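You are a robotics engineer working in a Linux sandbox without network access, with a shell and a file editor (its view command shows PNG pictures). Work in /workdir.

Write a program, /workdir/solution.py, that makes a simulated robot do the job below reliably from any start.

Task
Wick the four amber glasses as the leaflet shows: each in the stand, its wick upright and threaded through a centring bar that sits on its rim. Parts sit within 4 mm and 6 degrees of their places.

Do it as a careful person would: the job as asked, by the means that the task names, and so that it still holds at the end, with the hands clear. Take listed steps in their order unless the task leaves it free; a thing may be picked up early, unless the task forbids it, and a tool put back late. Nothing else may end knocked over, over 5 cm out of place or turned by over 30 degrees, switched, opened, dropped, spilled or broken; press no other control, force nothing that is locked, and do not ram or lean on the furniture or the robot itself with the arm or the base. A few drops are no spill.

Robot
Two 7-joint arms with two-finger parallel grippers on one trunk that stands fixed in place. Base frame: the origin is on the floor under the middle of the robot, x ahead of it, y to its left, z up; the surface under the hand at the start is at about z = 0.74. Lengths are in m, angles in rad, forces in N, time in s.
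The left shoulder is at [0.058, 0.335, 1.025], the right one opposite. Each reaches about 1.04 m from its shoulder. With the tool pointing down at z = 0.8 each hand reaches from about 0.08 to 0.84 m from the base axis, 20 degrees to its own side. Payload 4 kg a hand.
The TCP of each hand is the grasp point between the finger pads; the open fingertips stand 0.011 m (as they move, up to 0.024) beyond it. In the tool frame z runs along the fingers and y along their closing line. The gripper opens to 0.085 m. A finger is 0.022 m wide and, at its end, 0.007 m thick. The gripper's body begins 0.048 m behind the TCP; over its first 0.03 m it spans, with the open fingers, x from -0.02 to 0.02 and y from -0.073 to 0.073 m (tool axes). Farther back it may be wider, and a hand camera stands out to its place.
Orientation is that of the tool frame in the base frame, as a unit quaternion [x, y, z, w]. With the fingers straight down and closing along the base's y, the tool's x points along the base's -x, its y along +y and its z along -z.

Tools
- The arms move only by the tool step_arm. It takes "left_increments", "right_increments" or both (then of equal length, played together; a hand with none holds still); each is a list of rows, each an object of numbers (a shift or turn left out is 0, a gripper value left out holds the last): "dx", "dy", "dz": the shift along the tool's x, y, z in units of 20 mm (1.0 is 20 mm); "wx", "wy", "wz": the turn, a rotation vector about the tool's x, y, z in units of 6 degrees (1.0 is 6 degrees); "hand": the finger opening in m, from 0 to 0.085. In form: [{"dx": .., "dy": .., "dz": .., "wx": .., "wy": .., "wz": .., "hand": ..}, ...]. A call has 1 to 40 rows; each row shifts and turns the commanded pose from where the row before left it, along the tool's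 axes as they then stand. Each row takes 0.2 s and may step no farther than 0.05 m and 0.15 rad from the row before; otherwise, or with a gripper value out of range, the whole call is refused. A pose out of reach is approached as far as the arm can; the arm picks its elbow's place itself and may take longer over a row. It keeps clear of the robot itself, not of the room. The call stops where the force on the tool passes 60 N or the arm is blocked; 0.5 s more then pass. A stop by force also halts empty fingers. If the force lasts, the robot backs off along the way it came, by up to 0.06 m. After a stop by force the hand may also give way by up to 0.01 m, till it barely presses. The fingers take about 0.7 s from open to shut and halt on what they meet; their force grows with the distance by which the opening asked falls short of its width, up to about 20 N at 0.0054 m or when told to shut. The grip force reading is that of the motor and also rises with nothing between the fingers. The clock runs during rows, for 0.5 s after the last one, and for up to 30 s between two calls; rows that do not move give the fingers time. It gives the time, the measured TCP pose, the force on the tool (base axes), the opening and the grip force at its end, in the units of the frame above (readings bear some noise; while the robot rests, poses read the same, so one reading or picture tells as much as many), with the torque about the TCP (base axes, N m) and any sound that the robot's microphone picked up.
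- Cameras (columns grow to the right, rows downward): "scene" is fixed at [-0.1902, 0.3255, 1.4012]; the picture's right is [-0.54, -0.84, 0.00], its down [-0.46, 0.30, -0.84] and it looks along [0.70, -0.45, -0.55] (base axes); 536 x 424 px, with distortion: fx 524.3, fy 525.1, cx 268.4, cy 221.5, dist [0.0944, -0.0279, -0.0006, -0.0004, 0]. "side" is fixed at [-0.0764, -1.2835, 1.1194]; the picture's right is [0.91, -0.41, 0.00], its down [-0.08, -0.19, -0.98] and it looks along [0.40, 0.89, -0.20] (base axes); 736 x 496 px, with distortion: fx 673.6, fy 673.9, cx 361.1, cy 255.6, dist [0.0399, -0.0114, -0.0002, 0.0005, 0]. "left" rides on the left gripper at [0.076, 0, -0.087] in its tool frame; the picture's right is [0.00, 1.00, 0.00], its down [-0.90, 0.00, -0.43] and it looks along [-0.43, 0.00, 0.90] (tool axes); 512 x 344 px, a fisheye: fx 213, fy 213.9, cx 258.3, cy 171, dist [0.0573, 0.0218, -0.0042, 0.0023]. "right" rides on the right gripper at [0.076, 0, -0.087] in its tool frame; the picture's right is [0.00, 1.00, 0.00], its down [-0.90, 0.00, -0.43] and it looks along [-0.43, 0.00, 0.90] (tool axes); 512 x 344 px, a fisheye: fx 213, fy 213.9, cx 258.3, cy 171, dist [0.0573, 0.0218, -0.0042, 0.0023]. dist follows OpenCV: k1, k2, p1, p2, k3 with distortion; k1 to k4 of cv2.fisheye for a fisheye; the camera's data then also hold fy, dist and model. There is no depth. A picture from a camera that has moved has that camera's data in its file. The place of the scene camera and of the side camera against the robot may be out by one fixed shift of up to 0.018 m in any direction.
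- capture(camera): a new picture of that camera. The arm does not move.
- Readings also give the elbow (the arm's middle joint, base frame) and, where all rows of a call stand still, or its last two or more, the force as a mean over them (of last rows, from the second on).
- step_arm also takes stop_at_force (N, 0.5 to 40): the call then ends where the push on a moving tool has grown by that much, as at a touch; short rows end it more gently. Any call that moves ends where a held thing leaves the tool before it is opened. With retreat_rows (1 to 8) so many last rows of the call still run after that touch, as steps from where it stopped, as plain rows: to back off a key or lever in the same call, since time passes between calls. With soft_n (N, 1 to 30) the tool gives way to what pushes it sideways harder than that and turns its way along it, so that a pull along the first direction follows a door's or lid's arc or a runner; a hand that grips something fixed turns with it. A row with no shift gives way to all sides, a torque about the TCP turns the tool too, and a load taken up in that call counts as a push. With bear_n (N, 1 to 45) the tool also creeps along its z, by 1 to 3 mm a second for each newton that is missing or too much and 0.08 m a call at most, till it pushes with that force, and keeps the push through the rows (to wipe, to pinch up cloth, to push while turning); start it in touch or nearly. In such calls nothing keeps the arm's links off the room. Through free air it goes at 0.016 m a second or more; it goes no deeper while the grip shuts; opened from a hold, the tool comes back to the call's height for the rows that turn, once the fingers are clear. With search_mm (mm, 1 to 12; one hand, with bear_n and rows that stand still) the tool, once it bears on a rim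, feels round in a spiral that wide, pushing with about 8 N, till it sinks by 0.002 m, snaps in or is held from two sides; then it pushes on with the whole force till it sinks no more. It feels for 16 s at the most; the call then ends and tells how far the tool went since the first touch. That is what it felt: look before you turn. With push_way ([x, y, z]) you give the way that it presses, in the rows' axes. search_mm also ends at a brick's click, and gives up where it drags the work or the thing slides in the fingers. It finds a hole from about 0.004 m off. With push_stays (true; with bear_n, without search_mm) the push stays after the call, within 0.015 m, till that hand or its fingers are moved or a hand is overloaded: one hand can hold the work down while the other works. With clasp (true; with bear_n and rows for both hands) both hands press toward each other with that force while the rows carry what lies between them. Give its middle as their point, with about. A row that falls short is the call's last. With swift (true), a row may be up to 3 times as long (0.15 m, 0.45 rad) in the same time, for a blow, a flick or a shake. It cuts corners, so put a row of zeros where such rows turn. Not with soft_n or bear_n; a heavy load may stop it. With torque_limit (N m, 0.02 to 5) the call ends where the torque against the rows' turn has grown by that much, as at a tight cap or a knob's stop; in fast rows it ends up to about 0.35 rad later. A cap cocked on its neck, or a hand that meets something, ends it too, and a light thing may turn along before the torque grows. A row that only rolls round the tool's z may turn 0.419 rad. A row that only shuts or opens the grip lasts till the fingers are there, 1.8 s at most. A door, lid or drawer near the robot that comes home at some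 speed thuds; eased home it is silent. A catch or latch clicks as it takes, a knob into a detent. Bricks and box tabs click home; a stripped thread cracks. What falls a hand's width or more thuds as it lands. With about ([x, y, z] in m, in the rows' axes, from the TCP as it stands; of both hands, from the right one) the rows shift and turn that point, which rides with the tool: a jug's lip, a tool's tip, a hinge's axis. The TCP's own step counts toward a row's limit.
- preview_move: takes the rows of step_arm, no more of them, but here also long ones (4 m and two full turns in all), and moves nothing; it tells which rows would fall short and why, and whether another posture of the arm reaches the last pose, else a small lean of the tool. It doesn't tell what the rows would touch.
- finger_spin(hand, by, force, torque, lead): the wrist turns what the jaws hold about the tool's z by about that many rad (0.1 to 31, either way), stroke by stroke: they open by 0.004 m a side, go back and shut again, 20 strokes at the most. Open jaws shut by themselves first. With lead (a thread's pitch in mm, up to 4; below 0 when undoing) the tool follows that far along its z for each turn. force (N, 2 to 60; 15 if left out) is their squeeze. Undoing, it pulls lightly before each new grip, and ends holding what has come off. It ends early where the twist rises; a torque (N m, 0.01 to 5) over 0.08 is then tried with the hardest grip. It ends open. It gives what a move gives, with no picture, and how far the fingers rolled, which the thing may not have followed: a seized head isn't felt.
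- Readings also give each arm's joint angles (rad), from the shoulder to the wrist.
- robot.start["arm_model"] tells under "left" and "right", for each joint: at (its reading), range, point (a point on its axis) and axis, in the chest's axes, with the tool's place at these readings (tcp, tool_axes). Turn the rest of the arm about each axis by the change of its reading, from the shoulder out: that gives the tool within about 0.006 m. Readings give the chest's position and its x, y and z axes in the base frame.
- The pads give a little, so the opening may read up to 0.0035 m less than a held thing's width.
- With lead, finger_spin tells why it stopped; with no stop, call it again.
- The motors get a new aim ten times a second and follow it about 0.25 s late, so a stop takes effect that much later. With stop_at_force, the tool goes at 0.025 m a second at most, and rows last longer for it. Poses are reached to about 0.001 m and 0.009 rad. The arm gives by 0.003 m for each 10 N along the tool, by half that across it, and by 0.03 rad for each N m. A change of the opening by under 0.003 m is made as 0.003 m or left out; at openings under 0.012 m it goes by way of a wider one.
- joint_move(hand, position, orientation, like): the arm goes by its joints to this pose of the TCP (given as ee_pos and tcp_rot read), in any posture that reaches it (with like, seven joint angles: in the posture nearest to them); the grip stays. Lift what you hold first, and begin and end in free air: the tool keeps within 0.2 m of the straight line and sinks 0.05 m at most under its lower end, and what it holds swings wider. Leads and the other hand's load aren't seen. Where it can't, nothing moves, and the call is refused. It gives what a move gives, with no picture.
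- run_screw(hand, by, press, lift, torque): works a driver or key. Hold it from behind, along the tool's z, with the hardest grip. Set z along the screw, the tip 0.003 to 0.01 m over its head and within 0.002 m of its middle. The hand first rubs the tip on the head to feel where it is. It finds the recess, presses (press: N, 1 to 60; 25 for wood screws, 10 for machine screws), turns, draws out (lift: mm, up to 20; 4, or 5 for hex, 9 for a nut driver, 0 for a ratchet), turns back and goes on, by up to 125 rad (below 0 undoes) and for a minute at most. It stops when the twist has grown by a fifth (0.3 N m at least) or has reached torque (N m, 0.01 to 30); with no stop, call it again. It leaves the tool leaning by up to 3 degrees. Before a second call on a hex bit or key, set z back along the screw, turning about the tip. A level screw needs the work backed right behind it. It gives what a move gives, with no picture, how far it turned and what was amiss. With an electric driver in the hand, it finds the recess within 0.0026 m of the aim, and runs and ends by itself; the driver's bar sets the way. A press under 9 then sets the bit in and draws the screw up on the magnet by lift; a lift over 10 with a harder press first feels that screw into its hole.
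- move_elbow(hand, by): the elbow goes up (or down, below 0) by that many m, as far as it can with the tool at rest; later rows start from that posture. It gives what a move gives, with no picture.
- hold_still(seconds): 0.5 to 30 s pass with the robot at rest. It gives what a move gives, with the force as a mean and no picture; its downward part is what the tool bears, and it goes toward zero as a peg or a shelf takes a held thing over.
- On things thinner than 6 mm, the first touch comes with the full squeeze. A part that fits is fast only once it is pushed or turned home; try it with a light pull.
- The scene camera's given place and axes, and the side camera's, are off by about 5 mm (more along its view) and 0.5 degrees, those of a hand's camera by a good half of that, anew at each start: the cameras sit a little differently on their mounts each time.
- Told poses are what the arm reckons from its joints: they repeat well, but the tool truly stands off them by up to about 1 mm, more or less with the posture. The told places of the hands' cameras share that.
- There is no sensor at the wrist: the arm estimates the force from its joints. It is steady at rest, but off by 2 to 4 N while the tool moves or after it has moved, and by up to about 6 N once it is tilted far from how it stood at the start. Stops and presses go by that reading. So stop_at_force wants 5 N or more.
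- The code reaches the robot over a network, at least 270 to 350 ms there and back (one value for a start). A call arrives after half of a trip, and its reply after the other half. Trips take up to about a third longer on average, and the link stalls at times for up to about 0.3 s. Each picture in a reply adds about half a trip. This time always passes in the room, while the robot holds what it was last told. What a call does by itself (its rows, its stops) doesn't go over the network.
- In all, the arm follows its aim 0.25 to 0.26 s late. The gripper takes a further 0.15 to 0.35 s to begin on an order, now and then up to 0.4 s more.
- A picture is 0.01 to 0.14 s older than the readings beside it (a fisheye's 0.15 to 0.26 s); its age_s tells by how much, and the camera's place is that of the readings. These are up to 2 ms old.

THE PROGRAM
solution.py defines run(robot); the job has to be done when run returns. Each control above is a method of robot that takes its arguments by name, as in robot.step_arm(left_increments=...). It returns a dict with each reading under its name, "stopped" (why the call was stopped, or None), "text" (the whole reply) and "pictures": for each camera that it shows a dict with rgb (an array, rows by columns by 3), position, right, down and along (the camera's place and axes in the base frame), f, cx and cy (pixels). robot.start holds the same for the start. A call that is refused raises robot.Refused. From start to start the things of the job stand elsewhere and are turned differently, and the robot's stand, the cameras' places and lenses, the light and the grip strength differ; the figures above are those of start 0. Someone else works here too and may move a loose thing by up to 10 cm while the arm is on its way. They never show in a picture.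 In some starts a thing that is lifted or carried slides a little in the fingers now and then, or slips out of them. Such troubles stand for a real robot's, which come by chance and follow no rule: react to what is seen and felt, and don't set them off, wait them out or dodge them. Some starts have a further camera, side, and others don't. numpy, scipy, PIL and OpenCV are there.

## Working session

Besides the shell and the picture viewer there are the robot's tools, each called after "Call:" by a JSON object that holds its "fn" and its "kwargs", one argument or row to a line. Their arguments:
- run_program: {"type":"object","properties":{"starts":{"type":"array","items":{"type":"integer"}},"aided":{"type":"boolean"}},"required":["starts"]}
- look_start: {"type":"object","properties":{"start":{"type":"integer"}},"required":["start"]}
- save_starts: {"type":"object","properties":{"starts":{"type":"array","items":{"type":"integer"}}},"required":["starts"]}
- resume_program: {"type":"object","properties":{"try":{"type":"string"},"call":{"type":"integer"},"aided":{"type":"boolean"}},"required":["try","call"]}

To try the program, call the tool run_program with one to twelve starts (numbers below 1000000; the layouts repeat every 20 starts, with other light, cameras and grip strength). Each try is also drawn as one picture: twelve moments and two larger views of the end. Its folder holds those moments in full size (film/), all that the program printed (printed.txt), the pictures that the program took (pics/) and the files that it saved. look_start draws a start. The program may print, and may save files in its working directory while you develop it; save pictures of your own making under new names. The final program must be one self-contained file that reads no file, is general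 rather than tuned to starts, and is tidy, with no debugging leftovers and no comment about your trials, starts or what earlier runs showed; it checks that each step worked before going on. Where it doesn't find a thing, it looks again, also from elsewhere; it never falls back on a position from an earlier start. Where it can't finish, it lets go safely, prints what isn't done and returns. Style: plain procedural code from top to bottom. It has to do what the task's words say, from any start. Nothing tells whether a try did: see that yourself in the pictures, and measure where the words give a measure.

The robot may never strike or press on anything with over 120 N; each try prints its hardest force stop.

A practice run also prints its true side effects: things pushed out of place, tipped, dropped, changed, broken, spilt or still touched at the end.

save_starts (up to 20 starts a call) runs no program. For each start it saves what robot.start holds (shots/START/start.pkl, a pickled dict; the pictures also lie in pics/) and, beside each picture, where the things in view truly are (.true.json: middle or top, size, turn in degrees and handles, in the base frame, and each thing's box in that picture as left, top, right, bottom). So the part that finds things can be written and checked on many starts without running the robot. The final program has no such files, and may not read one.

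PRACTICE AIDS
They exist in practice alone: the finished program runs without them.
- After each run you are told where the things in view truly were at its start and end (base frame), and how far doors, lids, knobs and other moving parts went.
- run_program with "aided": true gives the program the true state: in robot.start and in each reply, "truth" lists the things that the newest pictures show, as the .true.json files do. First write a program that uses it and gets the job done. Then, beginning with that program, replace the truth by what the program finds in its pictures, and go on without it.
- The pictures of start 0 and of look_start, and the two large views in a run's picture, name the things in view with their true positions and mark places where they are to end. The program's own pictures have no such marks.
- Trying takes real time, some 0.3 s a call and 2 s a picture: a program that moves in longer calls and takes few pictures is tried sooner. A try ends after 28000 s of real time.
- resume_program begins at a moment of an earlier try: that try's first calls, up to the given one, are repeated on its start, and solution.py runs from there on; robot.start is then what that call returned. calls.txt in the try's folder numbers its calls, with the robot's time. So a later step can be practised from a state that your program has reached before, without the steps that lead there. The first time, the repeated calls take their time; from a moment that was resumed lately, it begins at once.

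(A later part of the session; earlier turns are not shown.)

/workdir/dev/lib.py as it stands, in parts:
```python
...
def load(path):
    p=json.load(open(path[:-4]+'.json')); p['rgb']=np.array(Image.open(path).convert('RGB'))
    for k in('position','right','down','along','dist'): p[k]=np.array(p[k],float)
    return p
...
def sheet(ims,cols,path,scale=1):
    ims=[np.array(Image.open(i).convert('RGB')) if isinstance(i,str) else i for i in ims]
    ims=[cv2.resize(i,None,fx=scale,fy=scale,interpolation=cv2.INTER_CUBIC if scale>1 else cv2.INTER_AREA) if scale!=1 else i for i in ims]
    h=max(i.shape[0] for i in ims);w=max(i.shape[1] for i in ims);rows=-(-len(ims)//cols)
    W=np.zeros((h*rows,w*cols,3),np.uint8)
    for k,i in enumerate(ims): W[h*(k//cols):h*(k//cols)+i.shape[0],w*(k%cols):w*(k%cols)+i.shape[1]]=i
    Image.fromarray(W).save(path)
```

Call:
{"fn": "run_program", "kwargs": {
  "starts": [0],
  "aided": true
}}

```text
start 0: the program ran to its end; ended at 105 s after 83 calls; force stops 0; side effects: none; picture: runs/004_start0/film.png
truly, at the start (base frame, m): amber glass middle [0.473, 0.194, 0.777], turned -1.0 degrees; long wick middle [0.503, -0.385, 0.792], turned -90.0 degrees; centring bar middle [0.277, -0.189, 0.756], turned 134.0 degrees; amber glass middle [0.389, 0.103, 0.777], turned 70.0 degrees; long wick middle [0.503, -0.46, 0.792], turned -90.0 degrees; centring bar middle [0.418, -0.516, 0.756], turned -170.0 degrees; amber glass middle [0.329, -0.009, 0.777], turned 125.0 degrees; long wick middle [0.433, -0.385, 0.792], turned -90.0 degrees; centring bar middle [0.288, -0.247, 0.756], turned 13.0 degrees; amber glass middle [0.329, -0.107, 0.777], turned 54.0 degrees; long wick middle [0.433, -0.46, 0.792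], turned -90.0 degrees; centring bar middle [0.342, -0.534, 0.756], turned -56.0 degrees; pouring stand middle [0.468, -0.17, 0.763], turned -90.0 degrees; blue work board middle [0.403, -0.17, 0.744], turned -90.0 degrees; candle batch leaflet middle [0.727, -0.193, 0.873], turned -87.0 degrees
truly, at the end (base frame, m): amber glass middle [0.473, 0.194, 0.777], turned -1.0 degrees; long wick middle [0.503, -0.385, 0.792], turned -90.0 degrees; centring bar middle [0.277, -0.189, 0.756], turned 134.0 degrees; amber glass middle [0.389, 0.103, 0.777], turned 70.0 degrees; long wick middle [0.503, -0.46, 0.792], turned -90.0 degrees; centring bar middle [0.418, -0.516, 0.756], turned -170.0 degrees; amber glass middle [0.329, -0.009, 0.777], turned 125.0 degrees; long wick middle [0.477, -0.252, 0.806], turned -78.0 degrees; centring bar middle [0.478, -0.247, 0.812], turned -10.0 degrees; amber glass middle [0.471, -0.273, 0.798], turned 34.0 degrees; long wick middle [0.433, -0.46, 0.792], turned -90.0 degrees; centring bar middle [0.342, -0.534, 0.756], turned -56.0 degrees; pouring stand middle [0.468, -0.17, 0.763], turned -90.0 degrees; blue work board middle [0.403, -0.17, 0.744], turned -90.0 degrees; candle batch leaflet middle [0.727, -0.193, 0.873], turned -87.0 degrees
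0.9 -0.2] [-0.1 -0.   0.3] F [-0.4, 0.4, -1.5] w 0.0399 0.2 q [-0.099, 0.583, -0.602, 2.494, 1.145, 0.351, 1.834] 80.5
move [ 0.2869 -0.2476  0.7756] err [ 0.1  0.9 -0.4] [-0.1 -0.   0.3] F [-0.4, 0.9, -1.3] w 0.016 15.0 q [-0.099, 0.583, -0.6, 2.494, 1.145, 0.351, 1.834] 82.9
move [ 0.288 -0.247  0.9  ] err [ 0.3  0.2 -0.5] [-0.   0.1  0.3] F [1.7, 2.4, -2.2] w 0.016 15.0 q [-0.766, 0.356, -1.36, 2.306, 0.485, 0.82, 2.449] 85.3
move [ 0.468 -0.287  0.9  ] err [ 0.4  1.4 -0.3] [0.  0.2 0.3] F [0.0, 2.0, -1.3] w 0.016 14.9 q [-0.562, 0.649, -1.028, 1.824, 0.639, 1.049, 2.428] 87.6
move [ 0.468 -0.287  0.875] err [ 0.3  1.4 -0.4] [-0.1  0.   0.3] F [-0.6, 1.3, -0.7] w 0.016 15.0 q [-0.534, 0.681, -0.988, 1.861, 0.686, 0.986, 2.388] 89.3
move [ 0.468 -0.287  0.855] err [0.2 1.7 0.1] [-0.1  0.   0.3] F [1.1, 2.3, -1.4] w 0.016 14.7 q [-0.513, 0.71, -0.955, 1.885, 0.723, 0.939, 2.358] 93.5
move [ 0.468 -0.287  0.825] err [-0.3  2.3 16.1] [-0.1  0.   0.3] F [-0.7, 1.4, -0.6] w 0.016 14.8 q [-0.496, 0.73, -0.93, 1.902, 0.75, 0.904, 2.334] 96.7
   >> ["stopped in row 9 (right hand): the force on the tool changed by as much as was asked; the commanded pose now lies on the row's line, as far along as the tool got"] ["right joints allow a turn about the tool's z of", 'stopped in row 9 (right hand)']
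move [ 0.4677 -0.2847  0.8411] err [ 0.4 -0.9 -0.4] [-0.1  0.1 -0.2] F [-0.8, 0.9, 0.8] w 0.0367 0.0 q [-0.496, 0.73, -0.929, 1.901, 0.749, 0.904, 2.328] 99.0
move [ 0.468 -0.287  0.89 ] err [ 0.4 -1.1  0.5] [-0.1  0.  -0.2] F [0.6, 1.4, -1.1] w 0.0372 0.0 q [-0.555, 0.656, -1.011, 1.841, 0.654, 1.021, 2.41] 100.9
[{'name': 'amber glass', 'centre': [0.473, 0.194, 0.777], 'size': [0.052, 0.052, 0.055], 'yaw': -1.0, 'tilt': 0, 'foot_top_z': [0.749, 0.804]}, {'name': 'long wick', 'centre': [0.469, -0.286, 0.864], 'size': [0.02, 0.02, 0.086], 'yaw': -90.0, 'tilt': 2, 'foot_top_z': [0.821, 0.908]}, {'name': 'centring bar', 'centre': [0.47, -0.286, 0.873], 'size': [0.064, 0.016, 0.014], 'yaw': 1.0, 'tilt': 2, 'foot_top_z': [0.865, 0.881]}, {'name': 'amber glass', 'centre': [0.469, -0.289, 0.843], 'size': [0.052, 0.052, 0.055], 'yaw': 54.0, 'tilt': 2, 'foot_top_z': [0.814, 0.872]}, {'name': 'pouring stand', 'centre': [0.468, -0.17, 0.763], 'size': [0.32, 0.084, 0.028], 'yaw': -90.0, 'tilt': 0, 'foot_top_z': [0.749, 0.777]}]
move [ 0.4   -0.287  0.87 ] err [12.1 -0.3  3. ] [ 0.2  5.9 -0.3] F [2.5, 2.4, -1.1] w 0.0355 0.1 q [-0.504, 0.339, -0.866, 2.527, 1.88, 0.403, 1.066] 104.0
```

```bash
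cd /workdir; sed -E "s/\[\"right joints allow.*//; s/, 'size': \[[^]]*\]//g" runs/004_start0/printed.txt | cut -c1-700 | head -56;  python3 -c "
import sys; sys.path.insert(0,'dev')
from lib import *
L=pickle.load(open('runs/004_start0/log.pkl','rb'))
print([(i,l['tag']) for i,l in enumerate(L)])
"
```

```text
{'stopped': None, 'text': 'right hand would fall short: row 14, 15, 16, 17, 18, 19, 20 (row 14: joint 7 at its end (1 is at the shoulder); short by 0.014 m and 0.035 rad; no clear posture reaches the last pose from here)', 'right hand would fall short': 'row 14, 15, 16, 17, 18, 19, 20 (row 14: joint 7 at its end (1 is at the shoulder); short by 0.014 m and 0.035 rad; no clear posture reaches the last pose from here)', 'truth': [{'name': 'amber glass', 'centre': [0.473, 0.194, 0.777], 'yaw': -1.0, 'tilt': 0, 'foot_top_z': [0.749, 0.804]}, {'name': 'long wick', 'centre': [0.503, -0.385, 0.792], 'yaw': -90.0, 'tilt': 0, 'foot_top_z': [0.749, 0.834]}, {'name': 'centring bar', 'centre': [0.277, -
{'stopped': None, 'text': 'right hand would fall short: row 11, 12 (row 11: joint 6, 7 at its end (1 is at the shoulder); short by 0.018 m and 0.122 rad; another posture of the arm reaches the last pose)', 'right hand would fall short': 'row 11, 12 (row 11: joint 6, 7 at its end (1 is at the shoulder); short by 0.018 m and 0.122 rad; another posture of the arm reaches the last pose)', 'truth': [{'name': 'amber glass', 'centre': [0.473, 0.194, 0.777], 'yaw': -1.0, 'tilt': 0, 'foot_top_z': [0.749, 0.804]}, {'name': 'long wick', 'centre': [0.503, -0.385, 0.792], 'yaw': -90.0, 'tilt': 0, 'foot_top_z': [0.749, 0.834]}, {'name': 'centring bar', 'centre': [0.277, -0.189, 0.756], 'yaw': 134.0, 'tilt
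move [ 0.468 -0.17   0.86 ] err [-0.6  0.5 -0.2] [-0.1  0.   0.1] F [0.7, 0.5, -1.8] w 0.0852 0.0 q [-0.209, 0.738, -0.932, 1.789, 0.705, 0.988, 2.131] 3.1
move [ 0.468 -0.17   0.86 ] err [-0.2 -0.7 -0.1] [ 0.3 -0.  -0.2] F [0.6, 2.1, -1.1] w 0.0852 0.1 q [-0.162, 1.009, -0.932, 1.349, 0.496, 1.489, 2.374] 5.2
move [ 0.468 -0.17   0.86 ] err [-0.1  0.2  0.2] [ 0.  -0.1  0. ] F [1.2, 2.2, -1.9] w 0.0852 0.1 q [0.141, 0.452, -0.494, 2.206, 1.286, 0.45, 1.419] 8.2
move [ 0.468 -0.209  0.84 ] err [0.5 0.1 0.4] [ 0.2  0.  -0.3] F [0.8, 2.4, -2.3] w 0.0852 0.1 q [-0.044, 0.6, -0.476, 1.861, 0.379, 0.771, 0.929] 11.9
move [ 0.468 -0.17   0.86 ] err [0.4 0.6 0.9] [ 0.1 -0.2 -0.1] F [2.0, 0.8, -2.2] w 0.0852 0.0 q [0.3, 0.531, -0.099, 1.808, 0.068, 0.801, -0.264] 15.2
move [ 0.468 -0.287  0.82 ] err [-0.3  0.3  0.1] [ 0.2 -0.3  0.2] F [-0.5, 1.1, -0.2] w 0.0852 0.0 q [-0.223, 0.611, -0.464, 1.937, 0.415, 0.682, 1.08] 18.8
move [ 0.468 -0.287  0.88 ] err [-0.3  0.8  1. ] [ 0.2 -0.4 -0. ] F [-0.1, 3.3, 1.3] w 0.0852 0.0 q [-0.278, 0.503, -0.534, 1.871, 0.332, 0.848, 1.148] 20.8
move [ 0.329 -0.107  0.88 ] err [-0.4  0.5  0. ] [ 0.1 -0.4 -0. ] F [-0.4, 0.1, -0.8] w 0.0852 0.1 q [0.255, 0.396, -0.572, 2.059, 0.314, 0.764, 0.552] 23.3
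move [ 0.329 -0.107  0.83 ] err [-0.4  0.5  0. ] [ 0.  0. -0.] F [-0.1, 1.8, -0.5] w 0.0852 0.0 q [0.321, 0.501, -0.496, 2.119, 0.408, 0.613, 0.468] 25.2
move [ 0.329 -0.107  0.795] err [0.2 0.6 0.4] [ 0.  0. -0.] F [0.8, 1.0, 0.4] w 0.0852 0.1 q [0.38, 0.578, -0.421, 2.149, 0.48, 0.504, 0.405] 26.9
move [ 0.329 -0.107  0.795] err [-0.2  0.6  0.6] [ 0.1 -0.1 -0. ] F [0.3, 1.6, 0.4] w 0.0512 19.2 q [0.382, 0.576, -0.419, 2.152, 0.482, 0.501, 0.401] 30.3
move [ 0.329 -0.107  0.84 ] err [-0.5  0.2  0.6] [ 0.1 -0.1 -0. ] F [-0.4, 0.6, -2.2] w 0.0512 19.1 q [0.304, 0.478, -0.515, 2.108, 0.389, 0.644, 0.485] 32.0
move [ 0.468 -0.287  0.84 ] err [0.1 0.4 0.1] [ 0.1 -0.1 -0. ] F [0.1, 0.6, -0.7] w 0.0512 19.0 q [-0.26, 0.585, -0.517, 1.913, 0.408, 0.749, 1.08] 34.5
move [ 0.468 -0.287  0.828] err [0.2 1.  0.8] [ 0.  -0.2 -0. ] F [1.5, 1.3, -1.5] w 0.0512 19.4 q [-0.244, 0.604, -0.501, 1.925, 0.428, 0.717, 1.063] 36.6
move [ 0.468 -0.287  0.79 ] err [-0.2 -0.2 21.6] [ 0.1 -0.1 -0. ] F [-0.7, 1.0, -0.8] w 0.0512 19.5 q [-0.229, 0.635, -0.476, 1.941, 0.452, 0.67, 1.044] 39.8
   >> ["stopped in row 12 (right hand): the force on the tool changed by as much as was asked; the commanded pose now lies on the row's line, as far along as the tool got"] 
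move [ 0.4678 -0.2872  0.8116] err [0.1 0.  0. ] [ 0.1 -0.1 -0. ] F [-0.1, 1.3, -1.4] w 0.0751 0.1 q [-0.23, 0.635, -0.476, 1.941, 0.452, 0.67, 1.044] 41.9
move [ 0.468 -0.287  0.86 ] err [-0.1  1.2  0.5] [ 0.  -0.2 -0. ] F [1.1, 0.9, -0.1] w 0.0751 0.0 q [-0.276, 0.546, -0.539, 1.894, 0.38, 0.801, 1.103] 43.3
[{'name': 'amber glass', 'centre': [0.473, 0.194, 0.777], 'yaw': -1.0, 'tilt': 0, 'foot_top_z': [0.749, 0.804]}, {'name': 'amber glass', 'centre': [0.389, 0.103, 0.777], 'yaw': 70.0, 'tilt': 0, 'foot_top_z': [0.749, 0.804]}, {'name': 'amber glass', 'centre': [0.329, -0.009, 0.777], 'yaw': 125.0, 'tilt': 0, 'foot_top_z': [0.749, 0.804]}, {'name': 'amber glass', 'centre': [0.468, -0.288, 0.793], 'yaw': 54.0, 'tilt': 0, 'foot_top_z': [0.765, 0.82]}, {'name': 'pouring stand', 'centre': [0.468, -0.17, 0.763], 'yaw': -90.0, 'tilt': 0, 'foot_top_z': [0.749, 0.777]}]
move [ 0.468 -0.287  0.89 ] err [ 0.1  0.5 -0.5] [ 0.1 -0.1 -0. ] F [1.1, 0.7, 0.7] w 0.0751 0.1 q [-0.302, 0.499, -0.571, 1.854, 0.34, 0.885, 1.14] 45.1
move [ 0.433 -0.385  0.89 ] err [0.  0.7 0. ] [0.  0.  0.1] F [0.6, 3.6, 0.8] w 0.0405 0.0 q [-0.85, 0.59, -1.023, 1.948, 0.621, 0.956, 2.665] 48.4
move [ 0.433 -0.385  0.86 ] err [0.2 0.7 0.1] [0.  0.1 0. ] F [2.0, 1.3, -0.1] w 0.0399 0.1 q [-0.806, 0.637, -0.965, 1.986, 0.684, 0.883, 2.611] 50.2
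move [ 0.433 -0.385  0.826] err [0.  0.8 0.3] [0.  0.1 0. ] F [0.4, 0.9, 0.5] w 0.0405 0.0 q [-0.754, 0.691, -0.892, 2.025, 0.764, 0.799, 2.545] 52.3
move [ 0.433 -0.385  0.826] err [0.3 0.7 0.5] [0. 0. 0.] F [0.7, 1.0, 0.7] w 0.0027 14.3 q [-0.754, 0.691, -0.892, 2.025, 0.764, 0.799, 2.545] 55.2
move [ 0.433 -0.385  0.92 ] err [0.1 0.5 0.8] [ 0.  -0.1  0. ] F [0.5, 3.8, -1.8] w 0.0027 14.3 q [-0.892, 0.546, -1.077, 1.901, 0.56, 1.035, 2.716] 57.5
move [ 0.468 -0.287  0.92 ] err [ 0.7  1.1 -0.4] [-0.1  0.1  0. ] F [1.6, 1.0, -0.5] w 0.0027 14.1 q [-0.559, 0.599, -1.011, 1.794, 0.576, 1.079, 2.48] 59.6
move [ 0.468 -0.287  0.865] err [ 0.8  1.2 -0.5] [0. 0. 0.] F [0.0, 1.8, -0.3] w 0.0027 13.8 q [-0.506, 0.675, -0.93, 1.874, 0.67, 0.939, 2.402] 61.4
move [ 0.468 -0.287  0.835] err [ 1.4  0.7 13.4] [0. 0. 0.] F [0.5, 0.4, 0.8] w 0.0027 14.9 q [-0.487, 0.702, -0.902, 1.89, 0.702, 0.902, 2.379] 64.9
   >> ["stopped in row 11 (right hand): the force on the tool changed by as much as was asked; the commanded pose now lies on the row's line, as far along as the tool got"] 
move [ 0.4694 -0.2863  0.8484] err [-0.9  0.5  0. ] [0. 0. 0.] F [0.9, 0.0, 0.5] w 0.0299 0.0 q [-0.487, 0.7, -0.902, 1.894, 0.702, 0.901, 2.375] 68.4
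move [ 0.468 -0.287  0.89 ] err [-1.1 -0.1  0.1] [ 0.  -0.1  0. ] F [1.4, 3.5, -1.4] w 0.0299 0.1 q [-0.539, 0.634, -0.972, 1.848, 0.623, 0.997, 2.44] 70.2
[{'name': 'long wick', 'centre': [0.503, -0.385, 0.792], 'yaw': -90.0, 'tilt': 0, 'foot_top_z': [0.749, 0.834]}, {'name': 'long wick', 'centre': [0.503, -0.46, 0.792], 'yaw': -90.0, 'tilt': 0, 'foot_top_z': [0.749, 0.834]}, {'name': 'long wick', 'centre': [0.468, -0.286, 0.814], 'yaw': -90.0, 'tilt': 0, 'foot_top_z': [0.771, 0.856]}, {'name': 'long wick', 'centre': [0.433, -0.46, 0.792], 'yaw': -90.0, 'tilt': 0, 'foot_top_z': [0.749, 0.834]}]
move [ 0.288 -0.247  0.89 ] err [-0.7 -0.1 -0.1] [-0.2 -0.3 -0.3] F [1.6, -0.6, 0.4] w 0.0299 0.1 q [-0.702, 0.34, -1.278, 2.33, 0.485, 0.768, 2.445] 72.9
move [ 0.288 -0.247  0.8  ] err [-1.2  0.3 -0.7] [-0.   0.1 -0.3] F [1.9, 3.0, -0.8] w 0.0399 0.0 q [-0.236, 0.532, -0.773, 2.468, 0.946, 0.452, 2.005] 75.0
move [ 0.288 -0.247  0.775] err [-1.   0.5 -0.4] [-0.   0.1 -0.1] F [0.7, 0.1, -0.1] w 0.0399 0.0 q [-0.099, 0.585, -0.599, 2.494, 1.143, 0.347, 1.827] 76.7
move [ 0.288 -0.247  0.75 ] err [-1.1 -0.6 21.6] [ 0.   0.  -0.3] F [1.0, 1.3, -0.2] w 0.0399 0.1 q [-0.08, 0.59, -0.569, 2.499, 1.18, 0.332, 1.796] 78.8
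   >> ["stopped in row 4 (right hand): the force on the tool changed by as much as was asked; the commanded pose now lies on the row's line, as far along as the tool got"] 
move [ 0.2869 -0.2476  0.7756] err [ 0.4  0.9 -0.2] [-0.1 -0.   0.3] F [-0.4, 0.4, -1.5] w 0.0399 0.2 q [-0.099, 0.583, -0.602, 2.494, 1.145, 0.351, 1.834] 80.5
move [ 0.2869 -0.2476  0.7756] err [ 0.1  0.9 -0.4] [-0.1 -0.   0.3] F [-0.4, 0.9, -1.3] w 0.016 15.0 q [-0.099, 0.583, -0.6, 2.494, 1.145, 0.351, 1.834] 82.9
move [ 0.288 -0.247  0.9  ] err [ 0.3  0.2 -0.5] [-0.   0.1  0.3] F [1.7, 2.4, -2.2] w 0.016 15.0 q [-0.766, 0.356, -1.36, 2.306, 0.485, 0.82, 2.449] 85.3
move [ 0.468 -0.287  0.9  ] err [ 0.4  1.4 -0.3] [0.  0.2 0.3] F [0.0, 2.0, -1.3] w 0.016 14.9 q [-0.562, 0.649, -1.028, 1.824, 0.639, 1.049, 2.428] 87.6
move [ 0.468 -0.287  0.875] err [ 0.3  1.4 -0.4] [-0.1  0.   0.3] F [-0.6, 1.3, -0.7] w 0.016 15.0 q [-0.534, 0.681, -0.988, 1.861, 0.686, 0.986, 2.388] 89.3
move [ 0.468 -0.287  0.855] err [0.2 1.7 0.1] [-0.1  0.   0.3] F [1.1, 2.3, -1.4] w 0.016 14.7 q [-0.513, 0.71, -0.955, 1.885, 0.723, 0.939, 2.358] 93.5
move [ 0.468 -0.287  0.825] err [-0.3  2.3 16.1] [-0.1  0.   0.3] F [-0.7, 1.4, -0.6] w 0.016 14.8 q [-0.496, 0.73, -0.93, 1.902, 0.75, 0.904, 2.334] 96.7
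   >> ["stopped in row 9 (right hand): the force on the tool changed by as much as was asked; the commanded pose now lies on the row's line, as far along as the tool got"] 
move [ 0.4677 -0.2847  0.8411] err [ 0.4 -0.9 -0.4] [-0.1  0.1 -0.2] F [-0.8, 0.9, 0.8] w 0.0367 0.0 q [-0.496, 0.73, -0.929, 1.901, 0.749, 0.904, 2.328] 99.0
move [ 0.468 -0.287  0.89 ] err [ 0.4 -1.1  0.5] [-0.1  0.  -0.2] F [0.6, 1.4, -1.1] w 0.0372 0.0 q [-0.555, 0.656, -1.011, 1.841, 0.654, 1.021, 2.41] 100.9
[{'name': 'amber glass', 'centre': [0.473, 0.194, 0.777], 'yaw': -1.0, 'tilt': 0, 'foot_top_z': [0.749, 0.804]}, {'name': 'long wick', 'centre': [0.469, -0.286, 0.864], 'yaw': -90.0, 'tilt': 2, 'foot_top_z': [0.821, 0.908]}, {'name': 'centring bar', 'centre': [0.47, -0.286, 0.873], 'yaw': 1.0, 'tilt': 2, 'foot_top_z': [0.865, 0.881]}, {'name': 'amber glass', 'centre': [0.469, -0.289, 0.843], 'yaw': 54.0, 'tilt': 2, 'foot_top_z': [0.814, 0.872]}, {'name': 'pouring stand', 'centre': [0.468, -0.17, 0.763], 'yaw': -90.0, 'tilt': 0, 'foot_top_z': [0.749, 0.777]}]
move [ 0.4   -0.287  0.87 ] err [12.1 -0.3  3. ] [ 0.2  5.9 -0.3] F [2.5, 2.4, -1.1] w 0.0355 0.1 q [-0.504, 0.339, -0.866, 2.527, 1.88, 0.403, 1.066] 104.0
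[(0, 'cal'), (1, 'cal'), (2, 'cal'), (3, 'cal'), (4, 'cal'), (5, 'cal'), (6, 'glass'), (7, 'glass'), (8, 'glass'), (9, 'gheld'), (10, 'gheld'), (11, ''), (12, 'gheld'), (13, 'gplaced'), (14, 'wick'), (15, 'wick'), (16, 'wick'), (17, 'wheld'), (18, 'wheld'), (19, 'wheld'), (20, 'wheld'), (21, 'wheld'), (22, ''), (23, 'wplaced'), (24, 'wplaced'), (25, 'bar'), (26, 'bar'), (27, 'bar'), (28, 'bar'), (29, 'bheld'), (30, 'bheld'), (31, 'bheld'), (32, ''), (33, 'bheld'), (34, 'bheld'), (35, 'bplaced'), (36, 'bplaced'), (37, 'bplaced'), (38, '')]
```

```bash
cd /workdir && python3 -c "
import sys; sys.path.insert(0,'dev')
from lib import *
L=pickle.load(open('runs/004_start0/log.pkl','rb'))
c=lambda i:L[i]['pic']['rgb'][90:344,150:370]
sheet([c(i) for i in (10,13,15,16,19,21,23,24,26,29,31,35)],4,'v/a.png',2)
"
```

```text
(no output)
```

View /workdir/v/a.png

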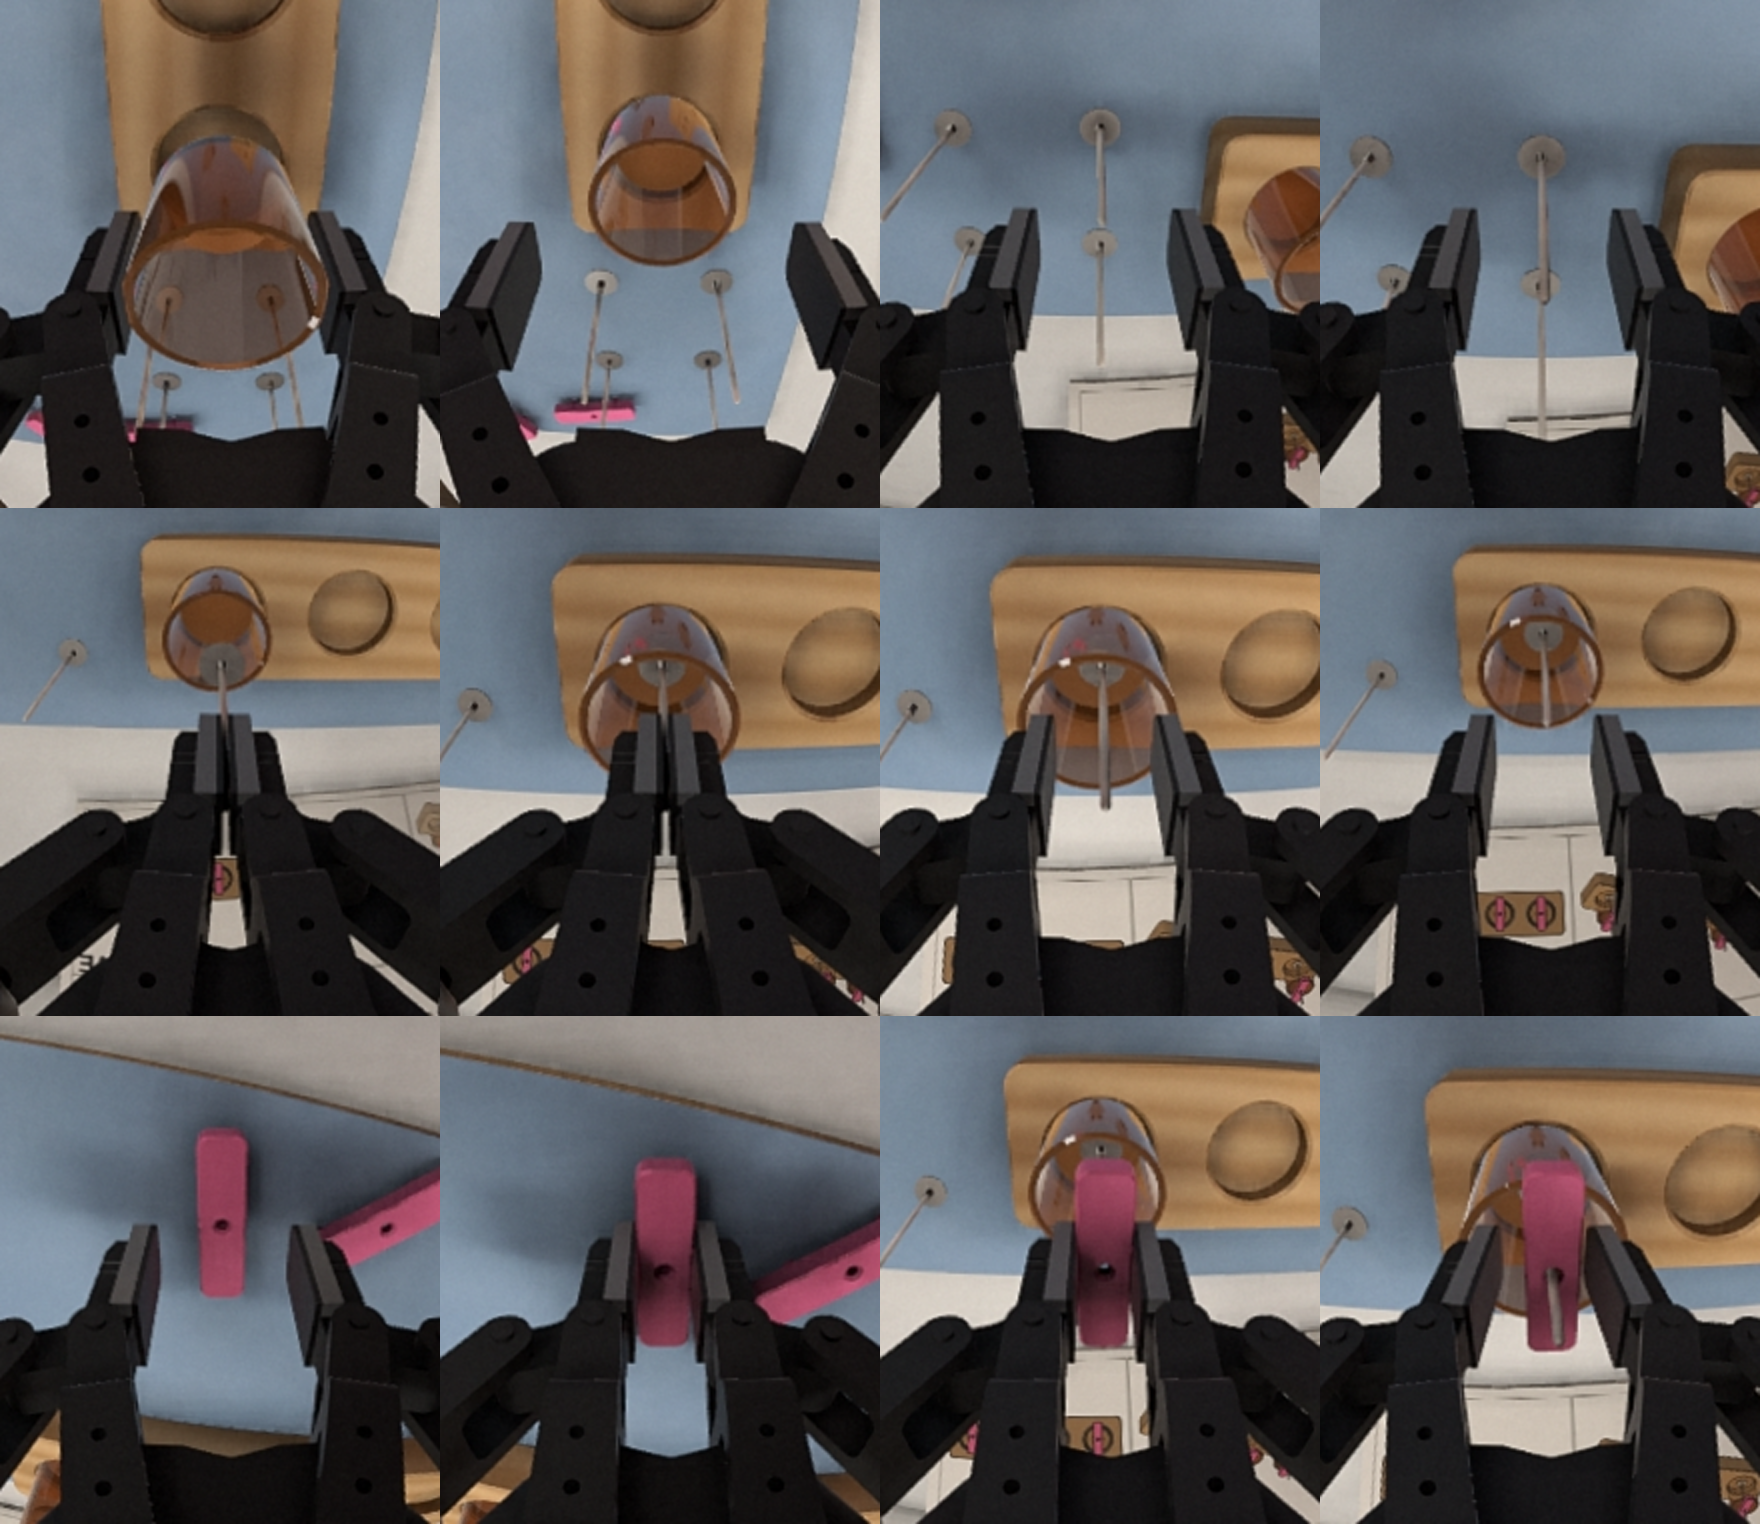

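```bash
cd /workdir && cat > dev/motion0.py <<'EOF'
import numpy as np, pickle, time, json, cv2
from scipy.spatial.transform import Rotation as Rot
DOWN=Rot.from_quat([0,1,0,0]).as_matrix()
SH={'left':np.array([0.058,0.335,1.025]),'right':np.array([0.058,-0.335,1.025])}
def turn(v): return Rot.from_rotvec(v).as_matrix()
def pose(p,R=np.eye(3)):
    T=np.eye(4);T[:3,:3]=R;T[:3,3]=p;return T
def down(yaw,pitch=0,roll=0):
    return turn([0,0,np.radians(yaw)])@DOWN@turn([0,np.radians(pitch),0])@turn([np.radians(roll),0,0])
def split(hand,T):
    z=T[:3,2]; ax=np.cross([0,0,-1],z); s=np.linalg.norm(ax)
    sw=ax/(s+1e-12)*np.arctan2(s,-z[2])
    Rz=turn(-sw)@T[:3,:3]@DOWN.T; yaw=np.arctan2(Rz[1,0],Rz[0,0])
    w=T[:3,3]-0.31*z-SH[hand]; az=np.arctan2(w[1],w[0])
    mid=az+(2.6 if hand=='left' else -2.6)
    return sw,mid+(yaw-mid+np.pi)%(2*np.pi)-np.pi
class Dev:
    def __init__(s,robot):
        s.robot=robot; s.log=[]; s.last=robot.start; s.truth={}
        s.yaw={h:split(h,s.tcp(h))[1] for h in SH}; s.n=0
    def tcp(s,h): return pose(s.last[h+'_ee_pos'],Rot.from_quat(s.last[h+'_tcp_rot']).as_matrix())
    def rows(s,h,targets,step=0.035):
        A=s.tcp(h); sw0,y0=split(h,A); y0+=2*np.pi*round((s.yaw[h]-y0)/(2*np.pi)); rows=[]
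        for B in targets:
            sw1,y1=split(h,B); p0=A[:3,3].copy()
            n=max(1,int(np.ceil(max(np.linalg.norm(B[:3,3]-p0)/step,(abs(y1-y0)+np.linalg.norm(sw1-sw0))/0.145))))
            for k in range(1,n+1):
                t=k/n; C=pose(p0+(B[:3,3]-p0)*t,turn(sw0+(sw1-sw0)*t)@turn([0,0,y0+(y1-y0)*t])@DOWN)
                d=np.linalg.inv(A)@C; v=np.r_[d[:3,3]/0.02,np.degrees(Rot.from_matrix(d[:3,:3]).as_rotvec())/6]
                rows.append((dict(zip(('dx','dy','dz','wx','wy','wz'),map(float,v))),y0+(y1-y0)*t)); A=C
            sw0,y0=sw1,y1
        return rows
    def ok(s,h,*targets):
        r=s.robot.preview_move(**{h+'_increments':[x for x,_ in s.rows(h,targets,0.045)][:40]})
        return r['text']
    def move(s,h,*targets,grip=None,step=0.035,still=0,**kw):
        rows=s.rows(h,targets,step) if targets else []
        rows+=[({'dx':0.0},rows[-1][1] if rows else s.yaw[h]) for _ in range(still)]
        if grip is not None:
            for r,_ in rows: r['hand']=grip
        for i in range(0,len(rows),40):
            part=rows[i:i+40]
            r=s.robot.step_arm(**{h+'_increments':[x for x,_ in part]},**kw); s.last=r; s.n+=1
            y=split(h,s.tcp(h))[1]; ref=(s.yaw[h]+part[-1][1])/2 if r['stopped'] else part[-1][1]
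            s.yaw[h]=y+2*np.pi*round((ref-y)/(2*np.pi))
            if r['stopped']: break
        T=s.tcp(h); B=targets[-1] if targets else T
        print(s.n,h[0],np.round(B[:3,3],4),round(np.degrees(s.yaw[h])),'err',np.round((T[:3,3]-B[:3,3])*1000,1),round(np.degrees(Rot.from_matrix(T[:3,:3]@B[:3,:3].T).magnitude()),1),'F',r[h+'_wrist_force'],'w',r[h+'_width'],r[h+'_gripper_force'],'q',np.round(r[h+'_joint angles'],1),r['clock'])
        t=r['text'].split('chest axes')[1].split('\n')[1:]
        extra={k:v for k,v in r.items() if k not in s.robot.start and 'allow' not in k and 'stopped' not in k}
        if t or extra: print('   >>',[x[:150].replace('; the commanded pose now lies on the row','') for x in t],extra)
        return r
    def cap(s,c,tag=''):
        r=s.robot.capture(camera=c); s.n+=1
        p=dict(r['pictures'][c])
        s.log.append(dict(tag=tag,cam=c,n=s.n,pic=p,truth=r.get('truth'),last={k:v for k,v in s.last.items() if k not in('pictures','truth','text')}))
        return r
    def save(s): pickle.dump(s.log,open('log.pkl','wb'))
EOF
cat dev/motion0.py - > solution.py <<'EOF'
def job(D):
    robot=D.robot; move,cap=D.move,D.cap
    W={n:[t for t in robot.start['truth'] if t['name']==n] for n in('amber glass','long wick','centring bar','pouring stand')}
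    def see(h,tag):
        r=cap(h,tag)
        for n in W:
            L=[t for t in r['truth'] if t['name']==n]; old=list(W[n]); new=[]
            for t in L:
                m=[o for o in old if np.linalg.norm(np.subtract(o['centre'],t['centre']))<0.0025]
                if m: old.remove(m[0]); W[n][W[n].index(m[0])]=t
                else: new.append(t)
            for t in new:
                if old:
                    o=min(old,key=lambda o:np.linalg.norm(np.subtract(o['centre'],t['centre']))); old.remove(o); W[n][W[n].index(o)]=t
                    print('      changed',tag,n,o['centre'],'->',t['centre'],t['yaw'],t['tilt'])
                else: W[n].append(t)
    def near(n,p): return min(W[n],key=lambda t:np.linalg.norm(np.subtract(t['centre'],p)))
    def pockets():
        t=W['pouring stand'][0]; a=np.radians(t['yaw'])
        return [np.array(t['centre'][:2])+k*0.078*np.array([np.cos(a),np.sin(a)]) for k in(-1.5,-.5,.5,1.5)]
    def at(xy,z,R): return pose([xy[0],xy[1],z],R)
    def up(h,z):
        T=D.tcp(h); T[2,3]=max(z,T[2,3]); return T
    def lean(h,xy,yaw):
        v=np.array(xy[:2])-SH[h][:2]; d=np.linalg.norm(v); a=max(0,0.25-d)/0.31
        return turn(np.array([-v[1],v[0],0])/d*a)@down(yaw)
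    PARK={'left':pose([0.38,0.33,1.05],down(0)),'right':pose([0.40,-0.45,1.05],down(0))}
    move('left',pose([0.45,0.17,1.0],down(0))); see('left','survey')
    move('right',pose([0.45,-0.42,1.0],down(0))); see('right','survey')
    c=np.array(W['pouring stand'][0]['centre'])
    for dy,z,R in((0.08,.87,down(0)),(0.08,.87,down(90,-25)),(0.05,.87,down(165))):
        move('left',at(c+[0,dy,0],z,R)); see('left','cal')
    move('left',up('left',0.95),PARK['left'])
    for dy,z,R in((0,.87,down(0)),(0,.87,down(0,25)),(0,.87,down(-90,-25)),(0,.87,down(-180)),(-0.03,.88,down(-90))):
        move('right',at(c+[0,dy,0],z,R)); see('right','cal')
    cur='right'
    def use(h):
        nonlocal cur
        if h!=cur: move(cur,up(cur,0.95),PARK[cur]); cur=h
    def held(h,n,lo):
        return D.last[h+'_width']>lo and np.linalg.norm(np.subtract(near(n,D.tcp(h)[:3,3])['centre'],D.tcp(h)[:3,3]))<0.07
    def placed(t): return min(np.linalg.norm(t['centre'][:2]-p) for p in pockets())<0.01
    for it in range(7):
        todo=[t for t in W['amber glass'] if not placed(t) and t['tilt']<5]
        if not todo: break
        g=min(todo,key=lambda t:t['centre'][1])
        free=[p for p in pockets() if np.linalg.norm(near('amber glass',[*p,.79])['centre'][:2]-p)>0.01]
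        h='right' if np.linalg.norm(g['centre'][:2]-SH['right'][:2])<0.66 and (g['centre'][1]<0.06 or len(free)>2) else 'left'; use(h)
        P=free[-1] if h=='right' else free[0]
        others=[t['centre'] for t in W['amber glass'] if t is not g]
        def clear(y):
            v=down(y)[:2,1]*0.045
            return min(0.08,min(np.linalg.norm(np.array(g['centre'][:2])+s*v-o[:2]) for s in(1,-1) for o in others))-abs(abs(y)-90)*1e-5
        yaw=max([(1 if h=='left' else -1)*y for y in range(15,180,15)],key=clear); R=down(yaw)
        move(h,up(h,0.87),at(g['centre'],0.87,R),grip=0.08); see(h,'glass')
        g2=near('amber glass',g['centre'])
        if np.linalg.norm(np.subtract(g2['centre'],g['centre']))>0.003: continue
        r=move(h,at(g['centre'],g['centre'][2]+0.019,R),step=0.015); see(h,'glass_low')
        move(h,grip=0.044,still=2)
        Rp=down(90 if h=='left' else -90)
        r=move(h,up(h,0.875),at(P,0.875,Rp),at(P,0.835,Rp)); see(h,'gheld')
        if not held(h,'amber glass',0.047): print('LOST glass'); cap('scene','lost'); move(h,up(h,0.9),grip=0.08); see(h,'lost'); continue
        t=near('amber glass',D.tcp(h)[:3,3]); off=np.array(t['centre'])-D.tcp(h)[:3,3]; print('   inhand',np.round(off*1000,1),t['tilt'])
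        P=min(pockets(),key=lambda p:np.linalg.norm(p-P))
        move(h,at(P-off[:2],0.808-off[2],Rp))
        move(h,at(P-off[:2],0.787-off[2],Rp),step=0.004,stop_at_force=8)
        if D.tcp(h)[2,3]+off[2]>0.797:
            print('NOT IN'); move(h,still=2,bear_n=8,search_mm=4)
        move(h,grip=0.07,still=2)
        move(h,up(h,0.87)); see(h,'gplaced')
    use('right'); h='right'
    for it in range(7):
        todo=[t for t in W['long wick'] if not placed(t) and t['tilt']<5]
        free=[p for p in pockets() if np.linalg.norm(near('long wick',[*p,.81])['centre'][:2]-p)>0.01 and np.linalg.norm(near('amber glass',[*p,.79])['centre'][:2]-p)<0.01]
        if not todo or not free: break
        w=max(todo,key=lambda t:t['centre'][1]); P=free[0]; R=down(-20)
        move(h,up(h,0.9),at(w['centre'],0.9,down(-90)),grip=0.04); see(h,'wick')
        move(h,at(w['centre'],0.875,R)); see(h,'wick')
        if np.linalg.norm(np.subtract(near('long wick',w['centre'])['centre'],w['centre']))>0.003: continue
        move(h,at(w['centre'],w['centre'][2]+0.039,R),step=0.015)
        move(h,grip=0.0,still=3)
        move(h,up(h,0.95),at(P,0.95,down(0)),at(P,0.92,down(0))); see(h,'wheld')
        if not held(h,'long wick',0.0015): print('LOST wick'); cap('scene','lost'); move(h,up(h,0.92),grip=0.08); see(h,'lost'); continue
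        t=near('long wick',D.tcp(h)[:3,3]); off=np.array(t['centre'])-D.tcp(h)[:3,3]; print('   inhand',np.round(off*1000,1),t['tilt'])
        move(h,at(P-off[:2],0.822-off[2],down(0)))
        move(h,at(P-off[:2],0.809-off[2],down(0)),step=0.003,stop_at_force=5)
        move(h,grip=0.03,still=3)
        move(h,up(h,0.895)); see(h,'wplaced')
        move(h,at(P,0.895,down(-90))); see(h,'wplaced')
    for it in range(7):
        todo=[t for t in W['centring bar'] if not placed(t) and t['tilt']<5]
        free=[p for p in pockets() if np.linalg.norm(near('centring bar',[*p,.82])['centre'][:2]-p)>0.01 and np.linalg.norm(near('long wick',[*p,.81])['centre'][:2]-p)<0.01]
        if not todo or not free: break
        b=max(todo,key=lambda t:t['centre'][1]); P=free[0]
        yaw=(b['yaw']+170)%180-170
        if b['centre'][0]>c[0]+0.04 or (yaw>-80 and 0): yaw=b['yaw']%180-180 if abs(b['yaw']%180-90)>1 else -90
        R=lean(h,b['centre'],yaw)
        move(h,up(h,0.9),at(b['centre'],0.9,R),grip=0.035); see(h,'bar')
        move(h,at(b['centre'],0.82,R)); see(h,'bar')
        if np.linalg.norm(np.subtract(near('centring bar',b['centre'])['centre'],b['centre']))>0.003: continue
        move(h,pose(np.array(b['centre'])+[0,0,-0.0015]-R[:,2]*0.024,R),step=0.015)
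        move(h,grip=0.008,still=3)
        move(h,up(h,0.9),at(P,0.9,down(0))); see(h,'bheld')
        if not held(h,'centring bar',0.012): print('LOST bar'); cap('scene','lost'); move(h,up(h,0.9),grip=0.08); see(h,'lost'); continue
        t=near('centring bar',D.tcp(h)[:3,3]); off=np.array(t['centre'])-D.tcp(h)[:3,3]; print('   inhand',np.round(off*1000,1),t['tilt'],t['yaw'])
        tip=np.array(near('long wick',[*P,.81])['centre'][:2])
        move(h,at(tip-off[:2],0.862-off[2],down(0)))
        r=move(h,at(tip-off[:2],0.84-off[2],down(0)),at(P-off[:2],0.832-off[2],down(0)),at(P-off[:2],0.817-off[2],down(0)),step=0.004,stop_at_force=6)
        print('   bar centre z',D.tcp(h)[2,3]+off[2])
        move(h,grip=0.026,still=3)
        move(h,up(h,0.895)); see(h,'bplaced')
    move(h,up(h,0.97),at(c,0.97,down(0)),grip=0.085); see(h,'end')
    for n in W: print(n,[(t['centre'],t['yaw'],t['tilt']) for t in W[n]])
def run(robot):
    D=Dev(robot)
    try: job(D)
    finally: D.save()
EOF
```

```text
(no output)
```

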